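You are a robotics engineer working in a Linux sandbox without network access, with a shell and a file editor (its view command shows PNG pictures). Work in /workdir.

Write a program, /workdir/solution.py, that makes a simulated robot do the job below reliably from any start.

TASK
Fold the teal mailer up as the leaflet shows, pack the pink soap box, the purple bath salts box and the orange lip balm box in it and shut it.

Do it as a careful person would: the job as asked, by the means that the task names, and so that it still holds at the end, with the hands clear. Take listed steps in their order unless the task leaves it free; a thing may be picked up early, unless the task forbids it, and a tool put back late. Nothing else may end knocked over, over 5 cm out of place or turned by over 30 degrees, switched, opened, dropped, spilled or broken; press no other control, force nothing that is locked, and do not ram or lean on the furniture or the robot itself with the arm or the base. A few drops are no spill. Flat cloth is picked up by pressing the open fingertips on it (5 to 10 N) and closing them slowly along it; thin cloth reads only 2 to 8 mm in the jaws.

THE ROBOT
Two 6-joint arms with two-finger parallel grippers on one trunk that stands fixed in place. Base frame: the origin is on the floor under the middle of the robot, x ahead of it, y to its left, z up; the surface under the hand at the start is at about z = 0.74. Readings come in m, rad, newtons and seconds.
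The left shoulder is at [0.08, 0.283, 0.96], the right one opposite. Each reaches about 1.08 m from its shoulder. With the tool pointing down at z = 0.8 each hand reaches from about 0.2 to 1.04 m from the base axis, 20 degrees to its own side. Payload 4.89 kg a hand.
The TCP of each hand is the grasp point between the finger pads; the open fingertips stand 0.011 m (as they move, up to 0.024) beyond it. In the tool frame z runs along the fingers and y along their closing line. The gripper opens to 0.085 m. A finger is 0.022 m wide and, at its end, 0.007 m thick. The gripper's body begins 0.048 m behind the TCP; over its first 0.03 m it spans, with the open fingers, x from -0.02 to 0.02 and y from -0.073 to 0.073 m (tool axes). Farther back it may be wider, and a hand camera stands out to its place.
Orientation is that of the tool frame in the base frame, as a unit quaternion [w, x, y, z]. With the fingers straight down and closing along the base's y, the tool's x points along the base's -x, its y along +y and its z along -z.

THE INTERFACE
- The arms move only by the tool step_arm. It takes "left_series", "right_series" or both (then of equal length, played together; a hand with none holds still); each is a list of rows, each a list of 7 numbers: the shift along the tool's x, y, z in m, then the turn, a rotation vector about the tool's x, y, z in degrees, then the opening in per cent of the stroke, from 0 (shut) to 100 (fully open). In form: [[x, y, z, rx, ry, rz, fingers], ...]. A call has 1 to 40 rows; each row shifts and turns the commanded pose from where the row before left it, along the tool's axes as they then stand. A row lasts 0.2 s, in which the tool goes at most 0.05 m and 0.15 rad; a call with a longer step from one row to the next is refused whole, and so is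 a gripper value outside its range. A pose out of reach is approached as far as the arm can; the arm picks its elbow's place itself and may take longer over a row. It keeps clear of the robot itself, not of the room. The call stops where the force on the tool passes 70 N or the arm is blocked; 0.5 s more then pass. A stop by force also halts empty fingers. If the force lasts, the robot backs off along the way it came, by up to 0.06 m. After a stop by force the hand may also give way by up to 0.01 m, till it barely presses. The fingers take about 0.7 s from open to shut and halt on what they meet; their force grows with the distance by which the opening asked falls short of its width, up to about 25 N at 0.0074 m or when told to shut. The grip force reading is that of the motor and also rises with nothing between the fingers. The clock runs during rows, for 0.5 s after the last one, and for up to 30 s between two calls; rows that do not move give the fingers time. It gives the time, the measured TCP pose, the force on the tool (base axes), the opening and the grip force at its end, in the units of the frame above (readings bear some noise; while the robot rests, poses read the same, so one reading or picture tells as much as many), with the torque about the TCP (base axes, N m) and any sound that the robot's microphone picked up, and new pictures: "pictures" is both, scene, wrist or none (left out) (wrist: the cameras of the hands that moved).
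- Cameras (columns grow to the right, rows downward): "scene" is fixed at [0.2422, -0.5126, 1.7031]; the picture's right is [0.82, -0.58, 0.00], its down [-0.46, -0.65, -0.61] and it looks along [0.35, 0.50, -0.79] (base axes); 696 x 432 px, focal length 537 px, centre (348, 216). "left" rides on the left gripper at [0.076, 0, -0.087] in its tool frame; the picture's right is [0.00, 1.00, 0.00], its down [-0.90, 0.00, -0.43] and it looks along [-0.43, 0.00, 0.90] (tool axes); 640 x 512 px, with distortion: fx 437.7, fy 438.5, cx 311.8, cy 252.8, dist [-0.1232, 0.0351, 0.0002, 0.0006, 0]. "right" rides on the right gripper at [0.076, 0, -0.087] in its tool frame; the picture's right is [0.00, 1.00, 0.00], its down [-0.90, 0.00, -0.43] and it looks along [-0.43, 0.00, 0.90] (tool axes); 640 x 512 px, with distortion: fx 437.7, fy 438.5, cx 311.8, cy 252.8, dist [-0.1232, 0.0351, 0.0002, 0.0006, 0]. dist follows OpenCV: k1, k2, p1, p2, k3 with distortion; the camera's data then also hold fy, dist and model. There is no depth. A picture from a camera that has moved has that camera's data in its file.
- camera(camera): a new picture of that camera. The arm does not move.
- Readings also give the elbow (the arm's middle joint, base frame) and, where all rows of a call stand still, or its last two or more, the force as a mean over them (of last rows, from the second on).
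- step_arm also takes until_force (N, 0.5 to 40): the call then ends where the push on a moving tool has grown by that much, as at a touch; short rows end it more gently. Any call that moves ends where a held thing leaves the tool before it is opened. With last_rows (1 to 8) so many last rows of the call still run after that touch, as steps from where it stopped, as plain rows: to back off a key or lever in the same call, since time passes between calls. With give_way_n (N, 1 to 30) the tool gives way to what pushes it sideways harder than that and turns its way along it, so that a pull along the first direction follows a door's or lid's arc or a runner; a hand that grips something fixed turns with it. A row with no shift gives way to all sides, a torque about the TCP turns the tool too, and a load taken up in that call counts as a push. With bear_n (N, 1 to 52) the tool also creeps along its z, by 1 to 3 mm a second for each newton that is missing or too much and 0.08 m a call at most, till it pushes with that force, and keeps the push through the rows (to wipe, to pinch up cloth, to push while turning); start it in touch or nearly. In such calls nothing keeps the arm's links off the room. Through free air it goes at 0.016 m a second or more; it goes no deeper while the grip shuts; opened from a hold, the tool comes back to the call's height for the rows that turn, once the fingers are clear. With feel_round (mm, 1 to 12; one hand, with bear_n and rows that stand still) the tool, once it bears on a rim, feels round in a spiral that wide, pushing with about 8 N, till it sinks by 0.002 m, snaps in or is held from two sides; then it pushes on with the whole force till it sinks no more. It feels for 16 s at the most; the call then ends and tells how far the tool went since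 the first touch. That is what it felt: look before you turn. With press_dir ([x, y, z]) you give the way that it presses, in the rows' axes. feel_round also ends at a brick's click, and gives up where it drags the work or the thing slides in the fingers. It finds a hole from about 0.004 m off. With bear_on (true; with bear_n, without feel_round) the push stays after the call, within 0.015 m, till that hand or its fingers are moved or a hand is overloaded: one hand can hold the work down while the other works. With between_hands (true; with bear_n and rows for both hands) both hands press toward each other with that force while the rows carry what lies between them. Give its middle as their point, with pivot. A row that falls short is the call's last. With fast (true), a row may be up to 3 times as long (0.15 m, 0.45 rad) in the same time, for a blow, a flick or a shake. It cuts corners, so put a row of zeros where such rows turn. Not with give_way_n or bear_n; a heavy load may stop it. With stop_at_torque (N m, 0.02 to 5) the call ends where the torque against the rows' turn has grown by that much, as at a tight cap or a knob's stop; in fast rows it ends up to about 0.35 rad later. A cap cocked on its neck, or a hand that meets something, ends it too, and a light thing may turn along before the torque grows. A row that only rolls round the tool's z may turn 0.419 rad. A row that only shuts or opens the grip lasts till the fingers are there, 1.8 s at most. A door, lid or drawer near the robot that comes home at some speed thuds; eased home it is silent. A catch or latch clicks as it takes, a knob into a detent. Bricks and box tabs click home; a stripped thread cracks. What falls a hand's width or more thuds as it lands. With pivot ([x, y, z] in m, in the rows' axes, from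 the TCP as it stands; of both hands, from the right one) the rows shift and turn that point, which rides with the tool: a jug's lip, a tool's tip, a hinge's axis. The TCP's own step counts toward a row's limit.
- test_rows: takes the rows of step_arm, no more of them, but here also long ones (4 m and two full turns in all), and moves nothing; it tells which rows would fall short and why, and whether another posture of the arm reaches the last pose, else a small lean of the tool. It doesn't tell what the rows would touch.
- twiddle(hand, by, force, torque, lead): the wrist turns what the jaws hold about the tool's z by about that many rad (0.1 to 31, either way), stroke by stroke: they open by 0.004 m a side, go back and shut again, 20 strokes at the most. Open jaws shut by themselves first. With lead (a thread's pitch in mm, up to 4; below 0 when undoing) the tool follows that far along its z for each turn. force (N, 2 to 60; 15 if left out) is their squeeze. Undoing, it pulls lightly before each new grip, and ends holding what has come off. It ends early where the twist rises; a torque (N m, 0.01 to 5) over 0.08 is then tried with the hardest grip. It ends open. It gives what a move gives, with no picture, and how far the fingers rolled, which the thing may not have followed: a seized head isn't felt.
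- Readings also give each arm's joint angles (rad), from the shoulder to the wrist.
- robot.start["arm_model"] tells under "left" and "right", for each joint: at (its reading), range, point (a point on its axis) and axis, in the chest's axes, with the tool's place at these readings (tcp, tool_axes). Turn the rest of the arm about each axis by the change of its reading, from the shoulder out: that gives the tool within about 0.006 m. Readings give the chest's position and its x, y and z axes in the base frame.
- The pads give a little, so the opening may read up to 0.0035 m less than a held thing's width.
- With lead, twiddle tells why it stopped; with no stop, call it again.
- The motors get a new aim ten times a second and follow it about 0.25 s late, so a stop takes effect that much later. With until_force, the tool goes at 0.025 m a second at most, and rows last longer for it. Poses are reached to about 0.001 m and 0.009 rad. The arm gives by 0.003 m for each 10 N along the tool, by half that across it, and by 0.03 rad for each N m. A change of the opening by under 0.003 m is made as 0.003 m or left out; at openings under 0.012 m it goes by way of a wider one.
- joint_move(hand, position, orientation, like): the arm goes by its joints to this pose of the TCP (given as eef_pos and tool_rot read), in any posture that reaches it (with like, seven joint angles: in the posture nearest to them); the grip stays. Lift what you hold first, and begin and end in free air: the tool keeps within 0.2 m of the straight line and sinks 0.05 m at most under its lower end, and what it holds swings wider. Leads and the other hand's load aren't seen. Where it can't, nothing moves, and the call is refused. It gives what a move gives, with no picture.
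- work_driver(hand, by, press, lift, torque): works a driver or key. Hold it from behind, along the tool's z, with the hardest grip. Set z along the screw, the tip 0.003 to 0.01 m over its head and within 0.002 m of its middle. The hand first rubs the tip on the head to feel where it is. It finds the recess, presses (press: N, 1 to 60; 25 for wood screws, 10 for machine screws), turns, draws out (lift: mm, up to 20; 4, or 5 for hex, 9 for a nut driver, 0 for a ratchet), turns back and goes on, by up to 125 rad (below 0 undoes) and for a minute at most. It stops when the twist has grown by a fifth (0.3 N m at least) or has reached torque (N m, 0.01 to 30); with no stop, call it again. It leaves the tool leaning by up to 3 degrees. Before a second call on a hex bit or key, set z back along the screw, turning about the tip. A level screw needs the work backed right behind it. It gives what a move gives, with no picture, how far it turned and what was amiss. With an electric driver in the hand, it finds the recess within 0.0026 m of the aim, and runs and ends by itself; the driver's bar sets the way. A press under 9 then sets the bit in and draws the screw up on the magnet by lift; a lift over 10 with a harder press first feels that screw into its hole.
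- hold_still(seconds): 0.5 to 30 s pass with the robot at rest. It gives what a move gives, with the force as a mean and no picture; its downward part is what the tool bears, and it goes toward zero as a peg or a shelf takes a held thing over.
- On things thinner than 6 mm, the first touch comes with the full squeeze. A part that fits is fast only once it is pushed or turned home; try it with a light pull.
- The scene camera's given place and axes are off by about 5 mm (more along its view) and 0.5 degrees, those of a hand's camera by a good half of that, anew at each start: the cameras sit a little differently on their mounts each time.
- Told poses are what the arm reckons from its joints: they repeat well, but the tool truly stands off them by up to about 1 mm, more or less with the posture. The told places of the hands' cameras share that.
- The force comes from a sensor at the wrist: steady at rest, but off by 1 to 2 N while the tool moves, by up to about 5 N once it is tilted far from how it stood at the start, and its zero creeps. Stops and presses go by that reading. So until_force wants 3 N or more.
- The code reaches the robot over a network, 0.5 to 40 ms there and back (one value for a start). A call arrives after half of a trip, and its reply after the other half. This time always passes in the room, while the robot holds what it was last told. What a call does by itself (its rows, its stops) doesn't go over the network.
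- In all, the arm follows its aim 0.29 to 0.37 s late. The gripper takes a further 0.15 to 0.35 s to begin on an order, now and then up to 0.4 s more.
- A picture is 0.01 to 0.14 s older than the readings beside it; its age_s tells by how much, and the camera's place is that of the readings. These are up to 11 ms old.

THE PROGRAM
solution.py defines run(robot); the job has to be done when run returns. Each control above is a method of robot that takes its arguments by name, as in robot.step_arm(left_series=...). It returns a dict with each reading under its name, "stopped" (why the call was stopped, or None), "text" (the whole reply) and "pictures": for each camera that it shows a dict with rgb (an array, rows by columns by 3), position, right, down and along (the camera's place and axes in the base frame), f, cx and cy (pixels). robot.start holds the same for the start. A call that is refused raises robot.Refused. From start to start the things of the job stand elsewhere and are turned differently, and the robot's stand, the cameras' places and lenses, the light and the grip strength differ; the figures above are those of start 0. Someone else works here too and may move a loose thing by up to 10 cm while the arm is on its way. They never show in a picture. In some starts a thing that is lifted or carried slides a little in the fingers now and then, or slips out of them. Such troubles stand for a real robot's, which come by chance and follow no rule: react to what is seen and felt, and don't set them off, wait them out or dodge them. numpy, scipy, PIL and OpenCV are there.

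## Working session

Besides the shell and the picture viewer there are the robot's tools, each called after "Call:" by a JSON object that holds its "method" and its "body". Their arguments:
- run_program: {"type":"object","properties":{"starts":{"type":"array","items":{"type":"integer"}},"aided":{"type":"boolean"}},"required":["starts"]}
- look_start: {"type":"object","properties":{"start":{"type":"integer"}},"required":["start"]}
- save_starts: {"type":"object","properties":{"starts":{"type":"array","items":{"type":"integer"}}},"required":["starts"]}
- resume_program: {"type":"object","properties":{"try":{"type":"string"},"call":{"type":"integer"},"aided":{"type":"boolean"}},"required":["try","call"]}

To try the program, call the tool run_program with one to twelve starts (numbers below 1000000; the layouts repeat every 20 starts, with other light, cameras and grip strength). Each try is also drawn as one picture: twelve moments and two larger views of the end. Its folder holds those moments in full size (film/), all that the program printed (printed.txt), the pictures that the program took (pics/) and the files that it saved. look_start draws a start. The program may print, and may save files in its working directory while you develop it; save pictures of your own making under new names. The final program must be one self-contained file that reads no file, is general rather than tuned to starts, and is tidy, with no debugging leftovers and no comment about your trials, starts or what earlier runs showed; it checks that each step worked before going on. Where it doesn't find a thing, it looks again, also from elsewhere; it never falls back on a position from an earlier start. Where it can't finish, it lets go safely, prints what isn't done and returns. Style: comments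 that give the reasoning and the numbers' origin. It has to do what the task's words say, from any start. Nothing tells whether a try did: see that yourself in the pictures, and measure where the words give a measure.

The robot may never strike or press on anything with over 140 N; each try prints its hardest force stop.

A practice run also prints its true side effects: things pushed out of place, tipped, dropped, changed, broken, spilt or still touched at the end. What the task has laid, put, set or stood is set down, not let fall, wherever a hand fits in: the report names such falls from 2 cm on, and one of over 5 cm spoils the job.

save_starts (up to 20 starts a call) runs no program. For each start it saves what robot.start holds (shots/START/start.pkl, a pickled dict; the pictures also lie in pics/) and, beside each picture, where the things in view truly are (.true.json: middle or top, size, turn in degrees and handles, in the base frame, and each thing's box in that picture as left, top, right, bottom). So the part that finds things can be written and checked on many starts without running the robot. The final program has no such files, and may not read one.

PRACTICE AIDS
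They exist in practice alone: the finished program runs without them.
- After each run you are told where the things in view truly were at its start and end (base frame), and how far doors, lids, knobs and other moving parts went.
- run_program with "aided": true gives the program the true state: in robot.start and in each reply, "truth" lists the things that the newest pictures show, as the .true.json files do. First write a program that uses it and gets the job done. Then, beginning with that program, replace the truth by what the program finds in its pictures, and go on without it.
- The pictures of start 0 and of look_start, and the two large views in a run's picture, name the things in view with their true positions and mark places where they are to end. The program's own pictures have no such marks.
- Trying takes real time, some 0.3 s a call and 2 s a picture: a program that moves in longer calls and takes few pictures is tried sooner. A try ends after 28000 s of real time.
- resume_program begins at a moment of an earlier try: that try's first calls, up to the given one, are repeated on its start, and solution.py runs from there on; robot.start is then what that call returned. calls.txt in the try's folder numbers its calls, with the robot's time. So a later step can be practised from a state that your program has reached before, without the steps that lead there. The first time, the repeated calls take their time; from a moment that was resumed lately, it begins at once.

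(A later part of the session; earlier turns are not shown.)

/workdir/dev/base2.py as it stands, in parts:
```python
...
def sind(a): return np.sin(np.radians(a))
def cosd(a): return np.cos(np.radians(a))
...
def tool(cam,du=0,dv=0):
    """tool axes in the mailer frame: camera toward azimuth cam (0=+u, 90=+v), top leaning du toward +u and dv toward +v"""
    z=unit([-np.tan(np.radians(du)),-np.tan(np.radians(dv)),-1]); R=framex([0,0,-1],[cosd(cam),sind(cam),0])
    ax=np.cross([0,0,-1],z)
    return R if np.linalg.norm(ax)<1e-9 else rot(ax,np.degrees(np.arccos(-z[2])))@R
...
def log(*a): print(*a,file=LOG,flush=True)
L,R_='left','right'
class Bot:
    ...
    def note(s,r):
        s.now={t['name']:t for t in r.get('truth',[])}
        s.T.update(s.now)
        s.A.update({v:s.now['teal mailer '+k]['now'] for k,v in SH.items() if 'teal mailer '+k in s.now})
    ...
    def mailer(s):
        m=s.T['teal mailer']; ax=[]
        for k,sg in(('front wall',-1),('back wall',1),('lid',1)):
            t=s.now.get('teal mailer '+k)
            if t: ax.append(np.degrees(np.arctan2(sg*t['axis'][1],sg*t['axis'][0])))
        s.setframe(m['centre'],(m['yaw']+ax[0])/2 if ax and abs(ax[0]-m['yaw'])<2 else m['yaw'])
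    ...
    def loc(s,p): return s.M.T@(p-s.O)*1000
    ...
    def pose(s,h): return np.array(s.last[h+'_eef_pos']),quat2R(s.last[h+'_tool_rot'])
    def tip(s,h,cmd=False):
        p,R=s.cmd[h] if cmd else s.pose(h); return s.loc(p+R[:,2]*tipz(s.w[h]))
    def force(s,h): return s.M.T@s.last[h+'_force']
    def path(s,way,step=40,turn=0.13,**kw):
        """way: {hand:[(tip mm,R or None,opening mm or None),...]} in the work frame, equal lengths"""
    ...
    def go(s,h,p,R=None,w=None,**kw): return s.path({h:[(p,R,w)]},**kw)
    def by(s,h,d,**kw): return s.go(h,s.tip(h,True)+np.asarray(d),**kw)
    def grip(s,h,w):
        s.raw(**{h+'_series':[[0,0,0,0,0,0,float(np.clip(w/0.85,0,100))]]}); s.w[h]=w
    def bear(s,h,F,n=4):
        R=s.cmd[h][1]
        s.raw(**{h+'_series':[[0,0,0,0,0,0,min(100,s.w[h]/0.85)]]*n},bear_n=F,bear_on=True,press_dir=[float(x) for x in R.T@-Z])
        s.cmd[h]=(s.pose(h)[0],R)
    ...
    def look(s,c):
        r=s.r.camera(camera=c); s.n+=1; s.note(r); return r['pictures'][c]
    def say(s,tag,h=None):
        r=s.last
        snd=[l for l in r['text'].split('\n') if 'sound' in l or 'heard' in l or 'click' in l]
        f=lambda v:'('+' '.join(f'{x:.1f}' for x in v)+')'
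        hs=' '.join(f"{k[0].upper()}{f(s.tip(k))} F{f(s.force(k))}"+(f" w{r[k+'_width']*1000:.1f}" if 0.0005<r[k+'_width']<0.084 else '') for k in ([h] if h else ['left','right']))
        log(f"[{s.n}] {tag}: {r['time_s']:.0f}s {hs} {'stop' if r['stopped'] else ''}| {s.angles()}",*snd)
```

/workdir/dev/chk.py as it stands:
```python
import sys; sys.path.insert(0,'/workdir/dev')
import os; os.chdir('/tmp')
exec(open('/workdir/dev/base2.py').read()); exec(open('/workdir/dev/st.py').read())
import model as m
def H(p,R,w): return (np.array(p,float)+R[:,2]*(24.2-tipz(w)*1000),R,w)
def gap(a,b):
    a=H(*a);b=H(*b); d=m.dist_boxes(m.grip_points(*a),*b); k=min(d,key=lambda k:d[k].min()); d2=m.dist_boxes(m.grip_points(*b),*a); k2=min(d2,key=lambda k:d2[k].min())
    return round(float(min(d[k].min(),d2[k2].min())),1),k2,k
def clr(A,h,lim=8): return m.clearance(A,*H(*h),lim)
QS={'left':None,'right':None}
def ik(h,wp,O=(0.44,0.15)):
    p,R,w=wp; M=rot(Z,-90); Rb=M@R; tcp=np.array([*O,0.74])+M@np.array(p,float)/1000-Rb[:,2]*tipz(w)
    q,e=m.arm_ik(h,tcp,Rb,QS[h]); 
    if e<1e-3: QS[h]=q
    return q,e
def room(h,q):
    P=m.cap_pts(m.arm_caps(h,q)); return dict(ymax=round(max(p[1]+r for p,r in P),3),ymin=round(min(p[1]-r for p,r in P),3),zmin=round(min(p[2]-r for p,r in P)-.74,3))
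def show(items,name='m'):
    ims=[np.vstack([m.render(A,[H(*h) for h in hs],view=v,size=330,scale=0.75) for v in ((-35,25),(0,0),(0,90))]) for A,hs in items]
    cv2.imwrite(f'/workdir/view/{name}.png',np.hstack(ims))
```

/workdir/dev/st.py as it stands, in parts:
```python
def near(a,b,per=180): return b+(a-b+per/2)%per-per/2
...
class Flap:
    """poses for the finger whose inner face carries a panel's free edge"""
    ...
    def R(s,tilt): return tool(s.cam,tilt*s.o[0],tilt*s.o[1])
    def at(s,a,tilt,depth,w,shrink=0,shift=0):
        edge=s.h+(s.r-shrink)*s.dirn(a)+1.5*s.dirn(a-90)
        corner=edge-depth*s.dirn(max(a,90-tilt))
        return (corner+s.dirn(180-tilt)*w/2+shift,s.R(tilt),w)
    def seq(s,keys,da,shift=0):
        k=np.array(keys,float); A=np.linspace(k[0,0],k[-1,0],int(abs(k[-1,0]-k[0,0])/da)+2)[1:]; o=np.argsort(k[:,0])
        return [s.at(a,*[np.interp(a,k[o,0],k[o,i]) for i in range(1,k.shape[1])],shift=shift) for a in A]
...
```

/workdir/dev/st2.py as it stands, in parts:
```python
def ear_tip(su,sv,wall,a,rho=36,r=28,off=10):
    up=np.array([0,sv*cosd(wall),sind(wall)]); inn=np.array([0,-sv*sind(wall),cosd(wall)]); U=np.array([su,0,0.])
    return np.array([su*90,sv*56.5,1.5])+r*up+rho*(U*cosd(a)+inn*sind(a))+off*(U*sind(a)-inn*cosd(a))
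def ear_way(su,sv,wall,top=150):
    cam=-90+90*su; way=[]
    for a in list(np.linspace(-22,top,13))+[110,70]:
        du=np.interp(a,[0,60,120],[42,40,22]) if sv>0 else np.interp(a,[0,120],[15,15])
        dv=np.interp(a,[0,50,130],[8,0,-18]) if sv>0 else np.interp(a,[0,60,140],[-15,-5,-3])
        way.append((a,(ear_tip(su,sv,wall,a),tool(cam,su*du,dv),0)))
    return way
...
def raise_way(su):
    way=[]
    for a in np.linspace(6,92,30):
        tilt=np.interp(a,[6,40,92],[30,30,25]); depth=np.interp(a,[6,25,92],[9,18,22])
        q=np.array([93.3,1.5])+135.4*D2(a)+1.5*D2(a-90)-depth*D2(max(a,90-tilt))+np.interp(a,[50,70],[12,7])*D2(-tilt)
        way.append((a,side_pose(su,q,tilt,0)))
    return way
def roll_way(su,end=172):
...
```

View /workdir/view/m.png

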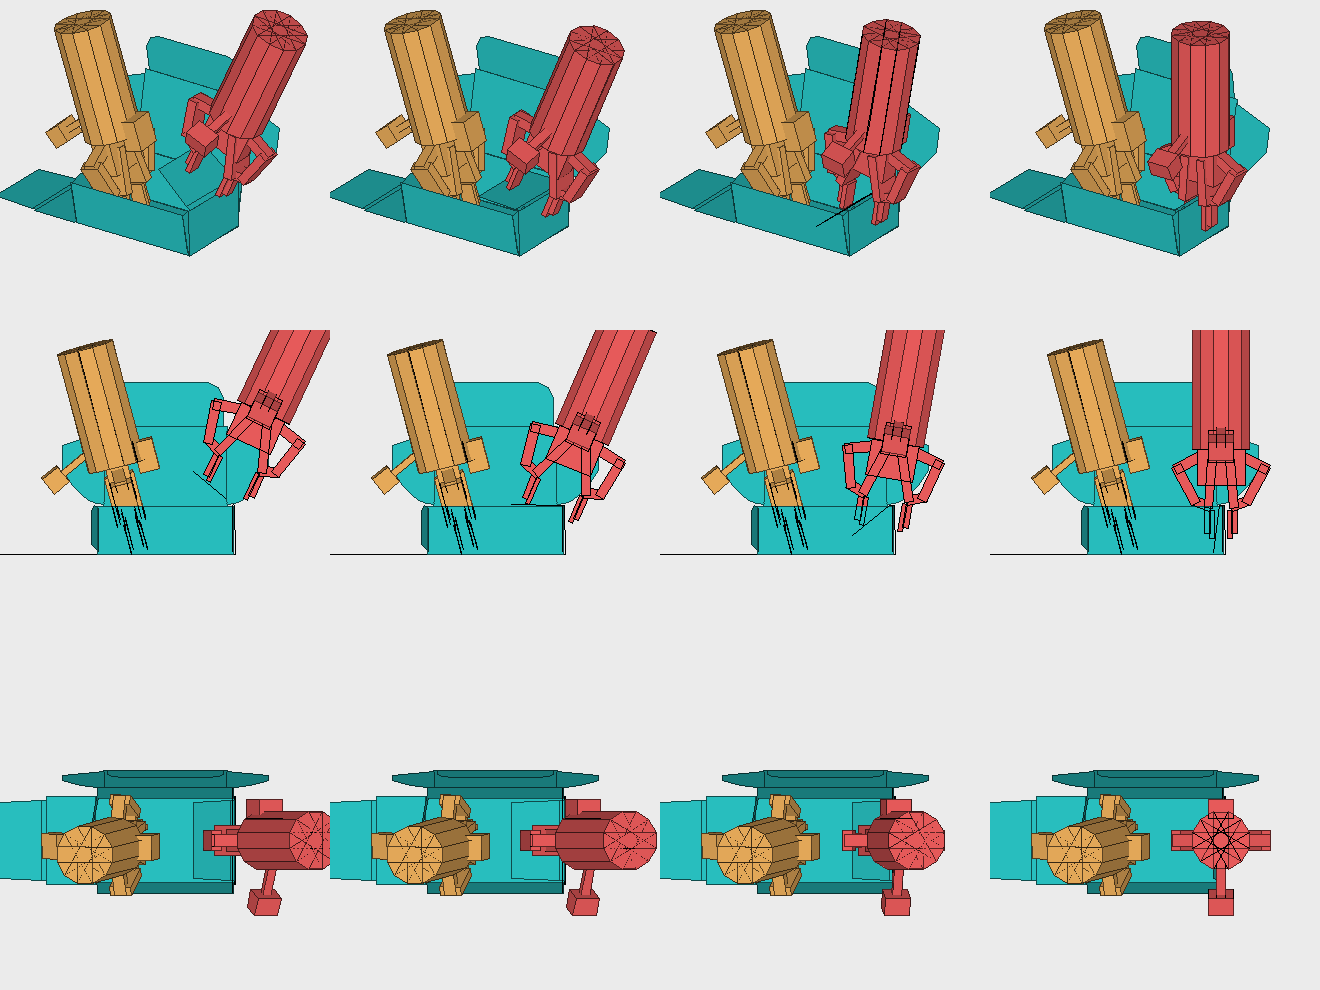

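```bash
cd /workdir; tail -3 runs/025_start19/calls.txt | cut -c1-150; cat >> dev/st2.py <<'E'
def hold(b,h,p,R,F=35,w=85,z=3,brace=(0,0)):
    z+=w/2*abs(R[2,1])+11*abs(R[2,0])
    b.path({h:[([p[0],p[1],z+30],R,w),([p[0],p[1],z+12],),([p[0],p[1],z+3],)]},step=30); b.bear(h,F)
    b.off=np.zeros(3)
    for k in range(2):
        e=b.force(h)*[1,1,0]+[*brace,0]
        if np.linalg.norm(e)<2.5: break
        b.path({h:[(b.tip(h,True)+e/4,),(None,),(None,)]},bear_n=F,bear_on=True,press_dir=[float(x) for x in -R.T@Z]); b.off+=e/4
    b.say('hold',h)
def unhold(b,h,up=60):
    p=b.tip(h,True)-b.off; ax=-b.M.T@b.cmd[h][1][:,2]
    b.path({h:[(p+Z*14,),(p+Z*20,),(p+Z*20+ax*up,)]},step=20); b.cmd[h]=(b.pose(h)[0],b.cmd[h][1])
def scoop(b,h,f,top,F=12,shrink=0,da=3):
    w=-10; R=f.R(0); pd=[float(x) for x in -R.T@f.o]; p=f.at(0,0,0,w,-5)[0]
    b.path({h:[(p+Z*40,R,0),(p+Z*14,),(p+Z*7,),(p+Z*3,)]},step=30); b.bear(h,3,6)
    b.path({h:[(None,)]*8},bear_n=F,press_dir=pd); b.say('edge',h)
    d=b.tip(h,True)-f.at(0,0,0,w)[0]; log('shift',d)
    b.path({h:[(p,R,0) for p,R,_ in f.seq([(0,0,0,w,0),(top,0,0,w,shrink)],da,d)]},bear_n=F,press_dir=pd); b.say('lift',h)
    b.path({h:[(b.tip(h,True)+f.o*(f.r*(1-cosd(top))+shrink+14)-Z*10,)]},step=8); b.say('rel',h)
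    return d
def dwell(b,t): b.last=b.r.hold_still(seconds=t); b.n+=1; b.note(b.last)
def front(b):
    b.mailer(); RH=tool(90,0,25); b.path({L:[([-22,-125,100],tool(-180),0)],R_:[([0,20,60],RH,85)]})
    hold(b,R_,(0,20),RH,brace=(0,-3))
    f=Flap((-22,-56.5),(0,-1),65,-180); d=scoop(b,L,f,36)
    b.path({L:[f.at(8,30,5,30,-8),f.at(8,30,5,30)]+f.seq([(8,30,5,30),(20,30,13,30),(55,30,16,30),(90,30,16,26)],4)}); b.say('push')
    b.path({L:f.seq([(90,30,16,26),(142,42,16,24)],4)}); dwell(b,4); b.say('push')
    b.path({L:f.seq([(142,42,16,24),(66,20,16,40)],8)}); b.say('rel',L)
    b.by(L,[0,-20,50]); unhold(b,R_); b.say('done')
def back(b):
    b.mailer(); RH=tool(-90,0,-20)
    b.path({L:[([-200,-50,120],tool(-180),0),([-200,150,120],)],R_:[([0,20,120],),([0,160,120],RH,85)]})
    hold(b,R_,(0,160),RH,brace=(0,3)); b.go(L,[0,300,60])
    f=Flap((0,231),(0,1),59,-180); d=scoop(b,L,f,40)
    t=15; unhold(b,R_,20); b.go(R_,[0,20,50],tool(-90)); hold(b,R_,(0,20),tool(-90)); b.mailer()
    e=np.array([174.5+59*cosd(t),59*sind(t)]); a=np.degrees(np.arctan2(e[1],e[0]))
    f=Flap((0,56.5),(0,1),np.hypot(*e),-180)
    b.path({L:[f.at(a,22,14,50,-8),f.at(a,22,14,50)]}); b.say('under',L)
    b.path({L:f.seq([(a,22,14,50,0),(15,22,20,50,1),(30,22,20,50,2),(65,15,22,50,2),],2.5)}); b.say('lift',L)
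    b.path({L:f.seq([(65,15,22,50,2),(36,20,22,50,2)],4)}); b.say('lift',L)
    unhold(b,R_); b.path({R_:[([180,0,90],tool(0,20,0))]}); hold(b,R_,(180,0),tool(0,20,0)); b.mailer()
    b.path({L:f.seq([(36,20,22,50),(90,10,22,50),(150,0,22,50)],3)}); dwell(b,4); b.say('push')
    b.path({L:f.seq([(150,0,22,50),(72,10,22,50)],5)}); b.say('rel')
    b.by(L,[0,0,60]); unhold(b,R_); b.say('done')
def park(b,h):
    su=1 if h==R_ else -1
    b.go(h,[su*230,-40,230],tool(-90+90*su))
def ears(b,su):
    h,g=(R_,L) if su>0 else (L,R_); b.mailer()
    RH=tool(-90-90*su,-15*su,-4); b.path({g:[([-su*70,-30,180],RH,30),([-su*50,-4,70],)]}); hold(b,g,(-35*su,0),RH,w=30); b.mailer()
    for sv in(1,-1):
        W=[w for a,w in ear_way(su,sv,76,155)]; p,R,w=W[0]
        b.path({h:[(p+[su*70,0,80],R,0),(p+[su*35,0,20],)]+W[:13]},step=15); dwell(b,3); b.say('ear',h)
        b.path({h:W[13:]+[(W[-1][0]+[su*50,0,70],)]}); b.say('ear',h)
def side(b,su):
    h,g=(R_,L) if su>0 else (L,R_); b.mailer()
    f=Flap((93.3*su,0),(su,0),135.4,-90); d=scoop(b,h,f,30,7,3,2)
    W=[w for a,w in raise_way(su)]
    b.path({h:[(W[0][0]+[su*10,0,4],W[0][1],0),(W[0][0]+[0,0,4],)]+W[1:15]}); b.say('raise',h)
    b.path({h:W[15:]}); b.say('raise',h)
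    W=[w for a,w in roll_way(su)]
    for i in range(0,36,6):
        b.path({h:W[i:i+6]}); b.say('roll',h)
    b.go(h,[su*90,0,22],None,8); b.grip(h,0); b.say('pinch',h); log(b.last['text'][:0],b.last[h+'_grasp_force'])
    b.grip(h,30); b.say('open',h); b.by(h,[0,0,90]); b.say('up',h); b.look(h)
E
cat > dev/e.py <<'E'
def run(robot):
    b=Bot(robot); front(b); back(b)
    park(b,L); park(b,R_); ears(b,-1); unhold(b,R_,120); park(b,L); park(b,R_); ears(b,1); side(b,1)
E
cat dev/base2.py dev/st.py dev/st2.py dev/e.py > solution.py
```

```text
68 148.9 s step_arm
69 149.9 s step_arm
70 150.9 s step_arm
```

Call:
{"method": "resume_program", "body": {"try": "018_start19", "call": 22, "aided": true}}

```text
start 19: the program crashed; ended at 162 s after 54 calls; force stops 0; side effects: gift is still touched; picture: runs/026_start19/film.png
truly, at the start (base frame, m): teal mailer middle [0.442, 0.231, 0.741], turned -87.0 degrees; pink soap box middle [0.66, 0.445, 0.75], turned 78.0 degrees; teal mailer inside top [0.446, 0.232, 0.743], turned -87.0 degrees; purple bath salts box middle [0.641, 0.035, 0.749], turned -85.0 degrees; orange lip balm box middle [0.652, -0.165, 0.749], turned -42.0 degrees; teal mailer left lid wing middle [0.613, 0.347, 0.741], turned to 0.0 degrees (shut 90.0, open 0.0); teal mailer left back ear middle [0.523, 0.351, 0.741], turned to 0.0 degrees (shut 90.0, open 0.0); teal mailer right lid wing middle [0.625, 0.136, 0.741], turned to 0.0 degrees (shut 90.0, open 0.0); teal mailer right inner wall middle [0.454, 0.034, 0.741], turned to 0.0 degrees (shut 90.0, open 0.0); teal mailer right back ear middle [0.536, 0.121, 0.741], turned to 0.0 degrees (shut 90.0, open 0.0); teal mailer right wall top middle [0.452, 0.07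, 0.741], turned to 0.0 degrees (shut 90.0, open 0.0); teal mailer left wall top middle [0.433, 0.393, 0.741], turned to 0.0 degrees (shut 90.0, open 0.0); teal mailer left inner wall middle [0.431, 0.428, 0.741], turned to 0.0 degrees (shut 90.0, open 0.0); teal mailer left outer wall middle [0.435, 0.357, 0.741], turned to -0.0 degrees (shut 90.0, open 0.0); teal mailer lid middle [0.619, 0.241, 0.741], turned to -0.0 degrees (shut 90.0, open 0.0); mailer leaflet middle [0.877, -0.288, 0.873], turned -89.0 degrees
truly, at the end (base frame, m): teal mailer middle [0.435, 0.155, 0.741], turned -88.0 degrees; pink soap box middle [0.66, 0.445, 0.75], turned 78.0 degrees; teal mailer inside top [0.439, 0.156, 0.743], turned -88.0 degrees; purple bath salts box middle [0.64, -0.08, 0.749], turned 0.0 degrees; teal mailer front wall middle [0.372, 0.153, 0.773], turned to 78.5 degrees (shut 90.0, open 0.0); teal mailer back wall middle [0.499, 0.158, 0.773], turned to 76.9 degrees (shut 90.0, open 0.0); teal mailer right outer wall middle [0.44, 0.03, 0.742], turned to 0.0 degrees (shut 90.0, open 0.0); teal mailer right front ear middle [0.376, 0.038, 0.772], turned to -1.2 degrees (shut 90.0, open 0.0); teal mailer left lid wing middle [0.511, 0.264, 0.859], turned to 0.1 degrees (shut 90.0, open 0.0); teal mailer right back ear middle [0.503, 0.043, 0.772], turned to -1.2 degrees (shut 90.0, open 0.0); teal mailer right wall top middle [0.441, -0.006, 0.742], turned to -0.4 degrees (shut 90.0, open 0.0); teal mailer left back ear middle [0.495, 0.273, 0.772], turned to -1.2 degrees (shut 90.0, open 0.0); teal mailer lid middle [0.515, 0.158, 0.859], turned to 4.4 degrees (shut 90.0, open 0.0); teal mailer left inner wall middle [0.428, 0.352, 0.742], turned to -0.1 degrees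 (shut 90.0, open 0.0); teal mailer left wall top middle [0.429, 0.317, 0.742], turned to -0.1 degrees (shut 90.0, open 0.0); teal mailer right inner wall middle [0.442, -0.042, 0.742], turned to 0.3 degrees (shut 90.0, open 0.0)
truly, parts that move: teal mailer left lid wing turns from 90 (shut) to 0 (open) degrees: 0 at the start, 0 to 0.1 on the way, 0.1 at the end; teal mailer left back ear turns from 90 (shut) to 0 (open) degrees: 0 at the start, -1.3 to 0 on the way, -1.2 at the end; teal mailer right lid wing turns from 90 (shut) to 0 (open) degrees: 0 at the start, 0 to 0.1 on the way, 0.1 at the end; teal mailer right inner wall turns from 90 (shut) to 0 (open) degrees: 0 at the start, 0 to 0.4 on the way, 0.3 at the end; teal mailer right back ear turns from 90 (shut) to 0 (open) degrees: 0 at the start, -2.8 to 0.1 on the way, -1.2 at the end; teal mailer right wall top turns from 90 (shut) to 0 (open) degrees: 0 at the start, -0.4 to 0 on the way, -0.4 at the end; teal mailer left wall top turns from 90 (shut) to 0 (open) degrees: 0 at the start, -0.1 to 0 on the way, -0.1 at the end; teal mailer left inner wall turns from 90 (shut) to 0 (open) degrees: 0 at the start, -0.1 to 0 on the way, -0.1 at the end
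Traceback (most recent call last):
  File "solution.py", line 276, in run
    park(b,L); park(b,R_); ears(b,-1); unhold(b,R_,120); park(b,L); park(b,R_); ears(b,1); side(b,1)
                           ~~~~^^^^^^
  File "solution.py", line 261, in ears
    b.path({h:[(p+[su*70,0,80],R,0),(p+[su*35,0,20],)]+W[:13]},step=15); dwell(b,3); b.say('ear',h)
    ~~~~~~^^^^^^^^^^^^^^^^^^^^^^^^^^^^^^^^^^^^^^^^^^^^^^^^^^^^^^^^^^^^^
  File "solution.py", line 87, in path
    log('STOP',s.n,s.last['stopped'],short); raise RuntimeError('stop')
                                             ^^^^^^^^^^^^^^^^^^^^^^^^^^
RuntimeError: stop
```

```bash
/workdir/dev/L
```

```text
[5] hold: 43s R(-0.1 19.6 6.7) F(1.2 0.8 33.0) | M(0 0 1) y-0 
[8] edge: 49s L(-21.7 -126.6 -0.2) F(-1.4 -10.9 5.4) | M(0 0 1) y-0 
shift [ 0.2541  0.1255 -0.245 ]
[9] lift: 52s L(-22.0 -115.4 36.0) F(-1.0 -7.5 -0.6) | M(0 0 1) y-0 F=33
[10] rel: 54s L(-22.2 -139.4 26.8) F(-0.3 0.2 0.3) | M(0 0 1) y-0 F=11
[11] push: 60s L(-22.2 -47.4 57.3) F(1.8 -4.6 -0.4) w25.2 R(-0.1 19.8 6.6) F(1.2 0.4 35.5) | M(0 0 1) y-0 F=88
[13] push: 68s L(-22.4 -11.5 42.9) F(-1.0 -5.4 6.4) w25.2 R(-0.1 19.8 6.6) F(1.8 0.4 35.2) | M(0 0 1) y-0 F=138 LFe=-6 RFe=-6
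[14] rel: 71s L(-22.2 -60.0 52.4) F(0.3 -0.3 0.8) w41.1 | M(0 0 1) y-0 F=79
OFF 16 right 16 ['head pan, tilt: [0.192, 0.915]']
[16] done: 75s L(-21.8 -78.2 101.9) F(0.8 -0.5 0.8) w41.1 R(-0.3 44.4 66.4) F(0.4 -0.7 0.1) | M(0 0 1) y-0 F=79
[20] hold: 87s R(-0.5 161.1 6.1) F(2.0 -2.1 34.4) | M(0 0 2) y-0 
[24] edge: 94s L(-0.5 294.8 0.3) F(2.0 12.7 0.1) | M(0 0 2) y-0 F=79
shift [-0.4789 -0.5757  0.255 ]
[25] lift: 98s L(-0.0 280.2 36.9) F(-0.3 0.3 -0.1) | M(0 0 2) y-0 F=79 tuck=11
[26] rel: 99s L(-0.3 308.1 26.8) F(-0.0 -0.4 0.6) | M(0 0 2) y-0 F=79 tuck=11
OFF 27 right 19 ['head pan, tilt: [0.192, 0.915]']
[32] hold: 107s R(0.6 20.0 2.3) F(0.2 -0.8 35.8) | M(0 0 1) y-0 F=79 tuck=11
[33] under: 108s L(-0.5 260.9 12.4) F(-2.5 4.7 -1.0) w50.7 | M(0 0 1) y-0 F=79 tuck=12
[34] lift: 114s L(0.1 124.8 194.9) F(-1.8 1.9 -1.2) w50.4 | M(0 0 1) y-0 F=79 B=51 lid=14 tuck=18
[35] lift: 116s L(-0.1 212.4 123.4) F(-0.8 0.2 -0.6) w50.4 | M(0 0 1) y-0 F=79 B=28 lid=5 tuck=15
OFF 36 right 17 ['head pan, tilt: [0.192, 0.915]']
[41] hold: 126s R(179.4 0.4 6.0) F(-0.1 0.3 36.1) | M(-0 -6 2) y-0 F=79 B=28 lid=4 tuck=15
[43] push: 140s L(0.8 -148.8 107.0) F(-0.3 -0.2 1.0) w50.4 R(179.6 6.4 6.0) F(0.2 -0.0 35.7) | M(0 0 2) y-0 F=79 lid=15 tuck=16 RBe=-3
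[44] rel: 144s L(0.3 101.5 203.1) F(-0.2 -0.3 -0.5) w50.4 R(179.6 6.3 6.0) F(0.1 -1.1 37.5) | M(0 0 2) y-0 F=79 B=77 lid=4 tuck=14
OFF 46 right 14 ['head pan, tilt: [0.192, 0.915]']
[46] done: 147s L(-0.2 101.5 262.9) F(-0.5 0.1 -0.6) w50.4 R(200.8 6.6 68.8) F(0.7 -0.1 -0.4) | M(1 -0 2) y-0 F=79 B=77 lid=4 tuck=14
[53] hold: 158s R(33.8 -5.4 3.9) F(-1.3 -4.7 34.0) w33.3 | M(0 0 1) y0 F=79 B=77 lid=4
STOP 54 stopped in row 14 (left hand): the arm was blocked; the commanded pose is now the measured one []
```

```bash
cd /workdir; ls runs/026_start19/film; cat > /tmp/c1.py <<'E'
exec(open('/workdir/dev/chk.py').read()); exec(open('/workdir/dev/st2.py').read())
W=[w for a,w in ear_way(-1,1,76,155)]; p,R,w=W[0]
for wp in [([-230,-40,230],tool(-180),0),(p+[-70,0,80],R,0),(p+[-35,0,20],R,0)]+W[::3]:
    q,e=ik('left',wp,(.435,.155)); print(np.round(wp[0]),np.round(q,2),round(e,4),room('left',q))
E
python3 /tmp/c1.py
```

```text
00_31s.png
01_43s.png
02_49s.png
03_68s.png
04_82s.png
05_89s.png
06_100s.png
07_107s.png
08_121s.png
09_144s.png
10_152s.png
11_162s.png
[-230  -40  230] [-0.31 -0.4   0.    2.27  1.87  1.57 -1.88] 0.0 {'ymax': np.float64(0.551), 'ymin': np.float64(0.179), 'zmin': np.float64(0.16)}
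[-190.   85.  103.] [-0.48  0.28  0.    2.09  1.87  1.   -2.2 ] 0.0 {'ymax': np.float64(0.667), 'ymin': np.float64(0.237), 'zmin': np.float64(0.145)}
[-155.   85.   43.] [-0.41  0.4   0.    2.15  2.1   0.97 -2.13] 0.0 {'ymax': np.float64(0.641), 'ymin': np.float64(0.234), 'zmin': np.float64(0.085)}
[-120.   85.   23.] [-0.34  0.45  0.    2.18  2.22  0.94 -2.05] 0.0 {'ymax': np.float64(0.616), 'ymin': np.float64(0.23), 'zmin': np.float64(0.065)}
[-127.   59.   30.] [-0.38  0.38  0.    2.28  2.28  0.94 -2.08] 0.0 {'ymax': np.float64(0.615), 'ymin': np.float64(0.232), 'zmin': np.float64(0.073)}
[-114.   35.   36.] [-0.38  0.29  0.    2.45  2.51  0.94 -2.02] 0.0001 {'ymax': np.float64(0.589), 'ymin': np.float64(0.232), 'zmin': np.float64(0.083)}
[-87.  27.  38.] [-0.19  0.25  0.    2.58  2.98  1.11 -1.73] 0.0 {'ymax': np.float64(0.532), 'ymin': np.float64(0.225), 'zmin': np.float64(0.096)}
[-62.  40.  35.] [-0.08  0.32  0.    2.57  3.18  1.18 -1.59] 0.0 {'ymax': np.float64(0.508), 'ymin': np.float64(0.215), 'zmin': np.float64(0.093)}
```

View /workdir/runs/026_start19/film.png

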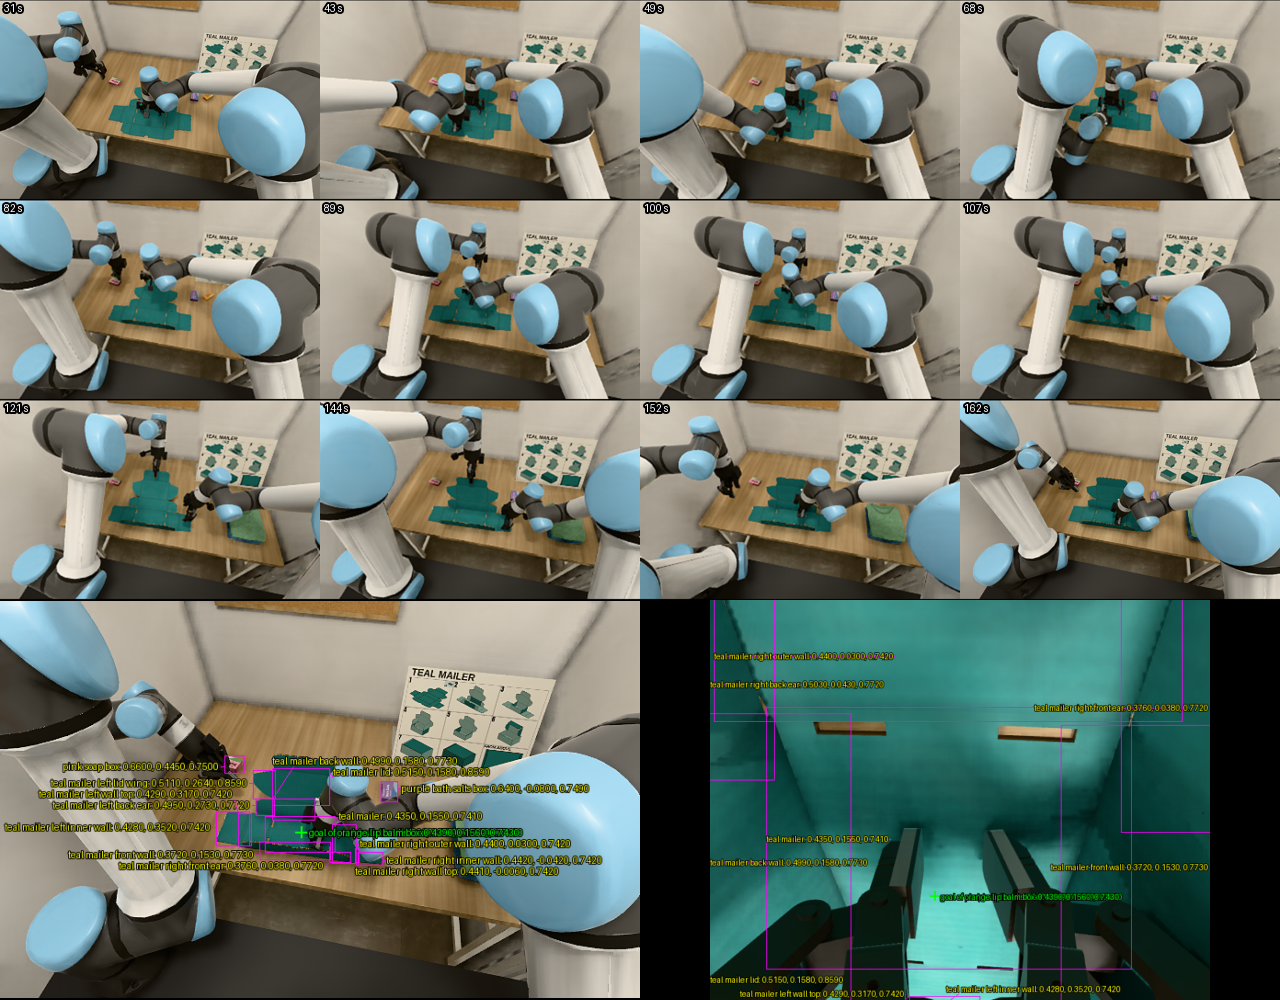

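```bash
cd /workdir
cat > /tmp/c1.py <<'E'
exec(open('/workdir/dev/chk.py').read()); exec(open('/workdir/dev/st2.py').read())
def sc(A,wp):
    c=clr(A,wp,15); o=[x[0] for x in c if not(x[2]=='LBe' and x[1][:3] in('pad','fol') and x[1][:4]!='fol2')]
    return min(o+[15])
for a in (-20,0,30,60):
  res=[]
  for cam in (-180,-150,-120,-210,-240,-90):
    for du in (10,20,30):
      for dv in (-20,-10,0,10,20):
        wp=(ear_tip(-1,1,77,a,42,26),tool(cam,-du,dv),0)
        res.append((du,min(sc(dict(F=78,B=B,lid=4,tuck=15,LBe=max(a,0)),wp) for B in(72,82)),cam,dv))
  for du in (10,20,30): print(a,du,sorted([r[1:] for r in res if r[0]==du],reverse=True)[:5])
E
time python3 /tmp/c1.py
```

```text
-20 10 [(-3.9, -90, 20), (-7.3, -150, 20), (-7.7, -120, 20), (-7.9, -180, 20), (-8.0, -90, -20)]
-20 20 [(1.3, -90, 20), (1.3, -180, 20), (-2.7, -180, -20), (-6.3, -90, 10), (-7.0, -120, -20)]
-20 30 [(7.5, -180, 20), (6.8, -90, 20), (5.6, -240, 20), (4.0, -240, 10), (2.5, -210, -10)]
0 10 [(-4.3, -150, -20), (-5.9, -90, -20), (-7.3, -180, -20), (-7.4, -90, 20), (-7.4, -90, -10)]
0 20 [(6.0, -180, -20), (-0.9, -90, -20), (-2.3, -180, -10), (-3.9, -120, -10), (-3.9, -210, 0)]
0 30 [(8.8, -180, -20), (7.3, -120, -10), (7.1, -240, 20), (6.9, -120, -20), (5.5, -210, 0)]
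30 10 [(7.9, -150, -20), (5.4, -240, -20), (1.9, -90, -20), (1.1, -120, -20), (-2.9, -150, -10)]
30 20 [(9.0, -90, -10), (8.7, -90, -20), (8.6, -150, -20), (8.4, -120, -20), (5.8, -240, -20)]
30 30 [(11.2, -180, -10), (10.3, -90, -10), (10.1, -120, -20), (9.9, -150, -20), (9.8, -90, -20)]
60 10 [(10.3, -150, -20), (9.0, -120, -20), (9.0, -240, -20), (8.8, -210, -20), (8.7, -90, -20)]
60 20 [(11.7, -150, -20), (11.6, -240, -20), (11.4, -90, -20), (10.4, -120, -20), (10.2, -240, -10)]
60 30 [(15, -90, 0), (14.9, -90, -10), (14.9, -90, -20), (14.9, -240, -20), (14.3, -150, -20)]
real	0m8.479s
user	0m8.613s
sys	0m0.048s
```

```bash
cd /workdir; cat > /tmp/c2.py <<'E'
import json,glob,numpy as np
for s in range(20):
    T={}
    for f in glob.glob(f'shots/{s}/pics/*.true.json'):
        j=json.load(open(f))
        for t in (j if isinstance(j,list) else j.get('things',j.get('truth'))): T[t['name']]=t
    o=[]
    for n,t in T.items():
        if n.startswith('teal mailer '): continue
        c=t.get('centre') or t.get('top'); o.append(f"{n.split()[0][:4]+n.split()[-1][:3]}({c[0]:.2f},{c[1]:.2f},{t.get('yaw',0):.0f})")
        if s==0: print(n,t)
    print(s,' '.join(sorted(o)))
E
python3 /tmp/c2.py
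```

```text
teal mailer {'name': 'teal mailer', 'centre': [0.478, 0.18, 0.741], 'size': [0.186, 0.113, 0.003], 'yaw': -87.0, 'tilt': 0, 'foot_top_z': [0.74, 0.743], 'box': [-23, 18, 228, 181]}
pink soap box {'name': 'pink soap box', 'centre': [0.616, 0.372, 0.75], 'size': [0.07, 0.046, 0.02], 'yaw': 18.0, 'tilt': 0, 'foot_top_z': [0.74, 0.76], 'box': [299, 215, 371, 304]}
purple bath salts box {'name': 'purple bath salts box', 'centre': [0.638, -0.033, 0.749], 'size': [0.07, 0.046, 0.018], 'yaw': -104.0, 'tilt': 0, 'foot_top_z': [0.74, 0.758]}
orange lip balm box {'name': 'orange lip balm box', 'centre': [0.736, -0.009, 0.749], 'size': [0.066, 0.03, 0.018], 'yaw': 108.0, 'tilt': 0, 'foot_top_z': [0.74, 0.758], 'box': [-26, 333, 22, 376]}
0 oranbox(0.74,-0.01,108) pinkbox(0.62,0.37,18) purpbox(0.64,-0.03,-104) tealmai(0.48,0.18,-87)
1 oranbox(0.78,-0.03,-44) pinkbox(0.66,0.49,-115) purpbox(0.59,-0.05,-119) tealmai(0.54,0.23,-89)
2 oranbox(0.67,-0.09,6) pinkbox(0.62,0.48,167) purpbox(0.72,-0.01,-40) tealmai(0.51,0.19,-93)
3 oranbox(0.52,-0.16,89) pinkbox(0.62,0.37,83) purpbox(0.47,-0.05,-75) tealmai(0.34,0.20,-105)
4 oranbox(0.66,-0.16,-3) pinkbox(0.65,0.42,-169) purpbox(0.65,0.03,-32) tealmai(0.50,0.25,132)
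5 maillea(0.74,-0.28,-88) oranbox(0.58,-0.15,-36) pinkbox(0.66,0.37,19) purpbox(0.50,-0.06,-2) tealmai(0.35,0.20,-85)
6 oranbox(0.83,-0.17,-39) pinkbox(0.94,0.46,-129) purpbox(0.85,-0.01,-127) smalt-s(0.70,-0.35,-89) smalt-s(0.70,-0.35,-91) tealmai(0.74,0.20,-100)
7 maillea(0.87,-0.27,-89) oranbox(0.61,-0.22,144) pinkbox(0.62,0.36,-13) purpbox(0.57,-0.06,-116) tealmai(0.41,0.16,-93)
8 maillea(0.75,-0.26,-95) oranbox(0.54,-0.24,-149) pinkbox(0.71,0.41,-160) purpbox(0.55,-0.00,-172) tealmai(0.42,0.25,-84)
9 oranbox(0.83,-0.19,-31) pinkbox(0.87,0.46,-21) purpbox(0.76,-0.05,-83) smalt-s(0.70,-0.40,-89) tealmai(0.74,0.17,-111)
10 oranbox(0.63,-0.12,-159) pinkbox(0.67,0.48,-36) purpbox(0.56,0.00,11) tealmai(0.54,0.22,18)
11 oranbox(0.91,0.10,73) pinkbox(0.69,0.57,11) purpbox(0.83,0.02,-91) tealmai(0.75,0.30,155)
12 maillea(0.82,-0.34,-88) oranbox(0.76,-0.08,17) pinkbox(0.47,0.51,115) purpbox(0.58,-0.05,-5) tealmai(0.58,0.23,-50)
13 oranbox(0.68,-0.03,-9) pinkbox(0.70,0.41,135) purpbox(0.59,-0.04,-114) tealmai(0.47,0.18,-103)
14 oranbox(0.95,-0.04,18) pinkbox(0.86,0.51,135) purpbox(0.73,-0.05,-83) tealmai(0.66,0.24,-94)
15 oranbox(0.58,-0.08,-137) pinkbox(0.73,0.46,-64) purpbox(0.63,0.01,167) tealmai(0.54,0.24,-95)
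16 oranbox(0.72,-0.19,-61) pinkbox(0.57,0.52,49) purpbox(0.68,-0.05,-103) tealmai(0.61,0.22,-75)
17 maillea(0.76,-0.27,-92) oranbox(0.59,-0.20,92) pinkbox(0.64,0.43,154) purpbox(0.54,-0.02,-21) tealmai(0.46,0.19,-108)
18 maillea(0.94,-0.28,-90) oranbox(0.76,-0.20,127) pinkbox(0.91,0.37,104) purpbox(0.71,-0.06,-78) smalt-s(0.60,-0.40,-89) smalt-s(0.60,-0.40,-91) tealmai(0.50,0.18,-77)
19 maillea(0.88,-0.29,-89) oranbox(0.65,-0.17,-42) pinkbox(0.66,0.45,78) purpbox(0.64,0.04,-85) tealmai(0.44,0.23,-87)
```

View /workdir/view/room.png

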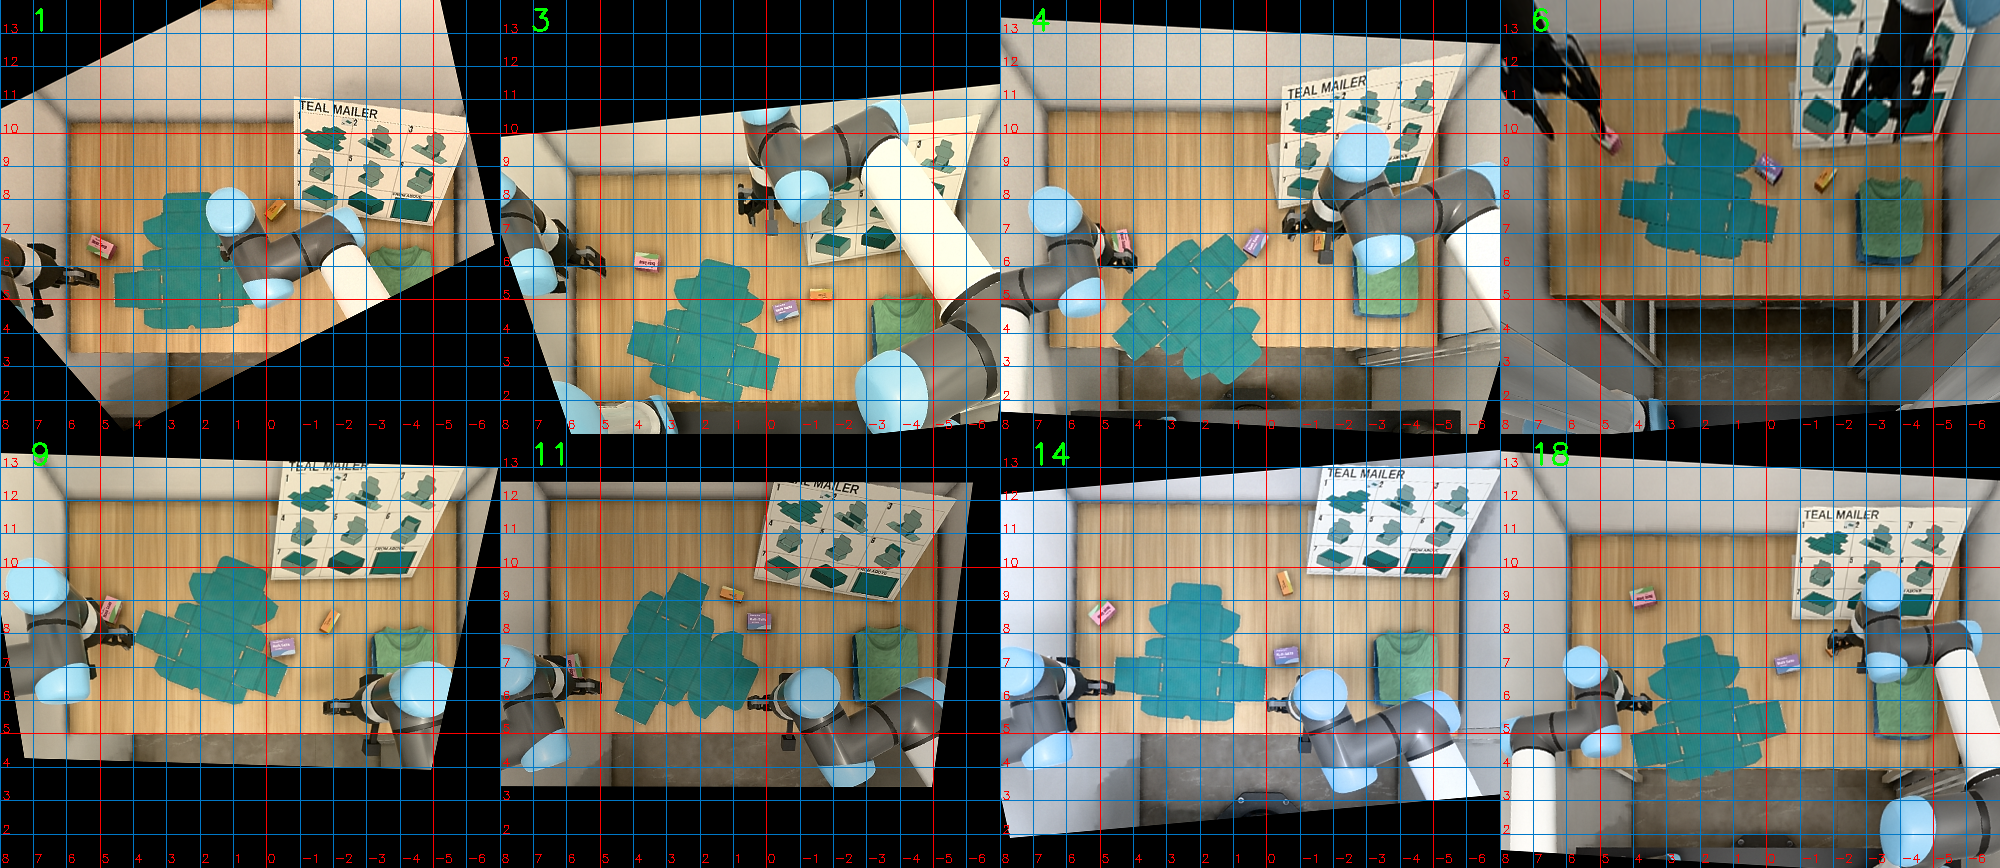

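```bash
cd /workdir; python3 - <<'E'
s=open('dev/st2.py').read()
s=s.replace("""        du=np.interp(a,[0,60,120],[42,40,22]) if sv>0 else np.interp(a,[0,120],[15,15])
        dv=np.interp(a,[0,50,130],[8,0,-18]) if sv>0 else np.interp(a,[0,60,140],[-15,-5,-3])
        way.append((a,(ear_tip(su,sv,wall,a),tool(cam,su*du,dv),0)))""","""        du=np.interp(a,[0,60,120],[34,30,20]) if sv>0 else np.interp(a,[0,120],[15,15])
        dv=np.interp(a,[0,130],[-12,-18]) if sv>0 else np.interp(a,[0,60,140],[-15,-5,-3])
        way.append((a,(ear_tip(su,sv,wall,a,np.interp(a,[0,60],[43,36]),np.interp(a,[0,60],[32,28]),np.interp(a,[0,60],[14,10])),tool(cam,su*du,dv),0)))""")
s=s.replace("b.path({h:[(p+[su*70,0,80],R,0),(p+[su*35,0,20],)]+W[:13]},step=15)","b.path({h:[([su*175,sv*20,70],R,0),([su*172,p[1],45],),(p+[su*30,0,6],)]+W[:13]},step=15)")
s=s.replace("(W[-1][0]+[su*50,0,70],)]","(W[-1][0]+[su*45,-sv*10,60],)]").replace("np.linspace(-22,top,13)","np.linspace(-15,top,13)")
s=s.replace("b.go(h,[su*230,-40,230],tool(-90+90*su))","b.go(h,[su*210,-40,200],tool(-90+90*su))")
s+='''
def slide(b,h,xy,yaw=-90,u=0):
    for k in range(4):
        b.mailer(); p=b.loc(np.array([xy[0],xy[1],0.74])); dy=near(yaw-b.yaw,0,360)
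        if np.hypot(*p[:2])<8 and abs(dy)<4: break
        b.path({h:[([u,-5,110],tool(-90),70),([u,-5,20],),([u,-5,12],),([u,-5,5],)]})
        b.bear(h,18); p[2]=b.tip(h)[2]
        b.go(h,p*[1.05,1.05,1]+[u,-5,0],tool(-90+dy),step=8,turn=0.05); b.say('slid',h)
        b.by(h,[0,0,120])
'''
open('dev/st2.py','w').write(s)
E
cat > /tmp/c1.py <<'E'
exec(open('/workdir/dev/chk.py').read()); exec(open('/workdir/dev/st2.py').read())
W=ear_way(-1,1,77,155); p,R,w=W[0][1]
for a,wp in [(0,([-175,20,70],R,0)),(0,([-172,p[1],45],R,0)),(0,(p+[-30,0,6],R,0))]+W[:7]:
    q,e=ik('left',wp,(.44,.11)); print(round(a),np.round(wp[0]),room('left',q)['ymax'],clr(dict(F=78,B=77,lid=4,tuck=15,LBe=max(a,0)),wp,9)[:4])
E
python3 /tmp/c1.py
cat > dev/e.py <<'E'
def run(robot):
    b=Bot(robot); b.look('scene'); b.mailer()
    park(b,L); b.go(R_,[200,0,130]); slide(b,R_,(.44,.11)); ears(b,-1); unhold(b,R_,120); park(b,L); park(b,R_); ears(b,1); side(b,1)
E
cat dev/base2.py dev/st.py dev/st2.py dev/e.py > solution.py
```

```text
0 [-175   20   70] 0.581 []
0 [-172.   88.   45.] 0.589 []
0 [-158.   88.   33.] 0.58 []
-15 [-128.   88.   27.] 0.56 [(-0.6, 'conn', 'Lw'), (0.4, 'fol-', 'LBe'), (6.8, 'pad-', 'LBe'), (8.7, 'fol2-', 'LBe')]
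-1 [-133.   78.   29.] 0.563 [(-5.4, 'fol-', 'LBe'), (-1.6, 'pad-', 'LBe'), (4.2, 'pad+', 'LBe')]
13 [-133.   67.   31.] 0.559 [(-5.4, 'fol-', 'LBe'), (-2.0, 'pad-', 'LBe'), (3.1, 'pad+', 'LBe')]
28 [-131.   56.   33.] 0.554 [(-4.5, 'fol-', 'LBe'), (-2.0, 'pad-', 'LBe'), (2.8, 'pad+', 'LBe')]
42 [-126.   47.   34.] 0.547 [(-3.1, 'fol-', 'LBe'), (-1.6, 'pad-', 'LBe'), (2.2, 'pad+', 'LBe'), (8.9, 'fol+', 'LBe')]
56 [-119.   39.   35.] 0.54 [(-2.1, 'pad-', 'LBe'), (-1.6, 'fol-', 'LBe'), (-0.2, 'pad+', 'LBe'), (7.1, 'fol+', 'LBe')]
70 [-112.   33.   36.] 0.529 [(-1.5, 'pad-', 'LBe'), (-0.5, 'pad+', 'LBe'), (0.7, 'fol-', 'LBe'), (6.0, 'fol+', 'LBe')]
```

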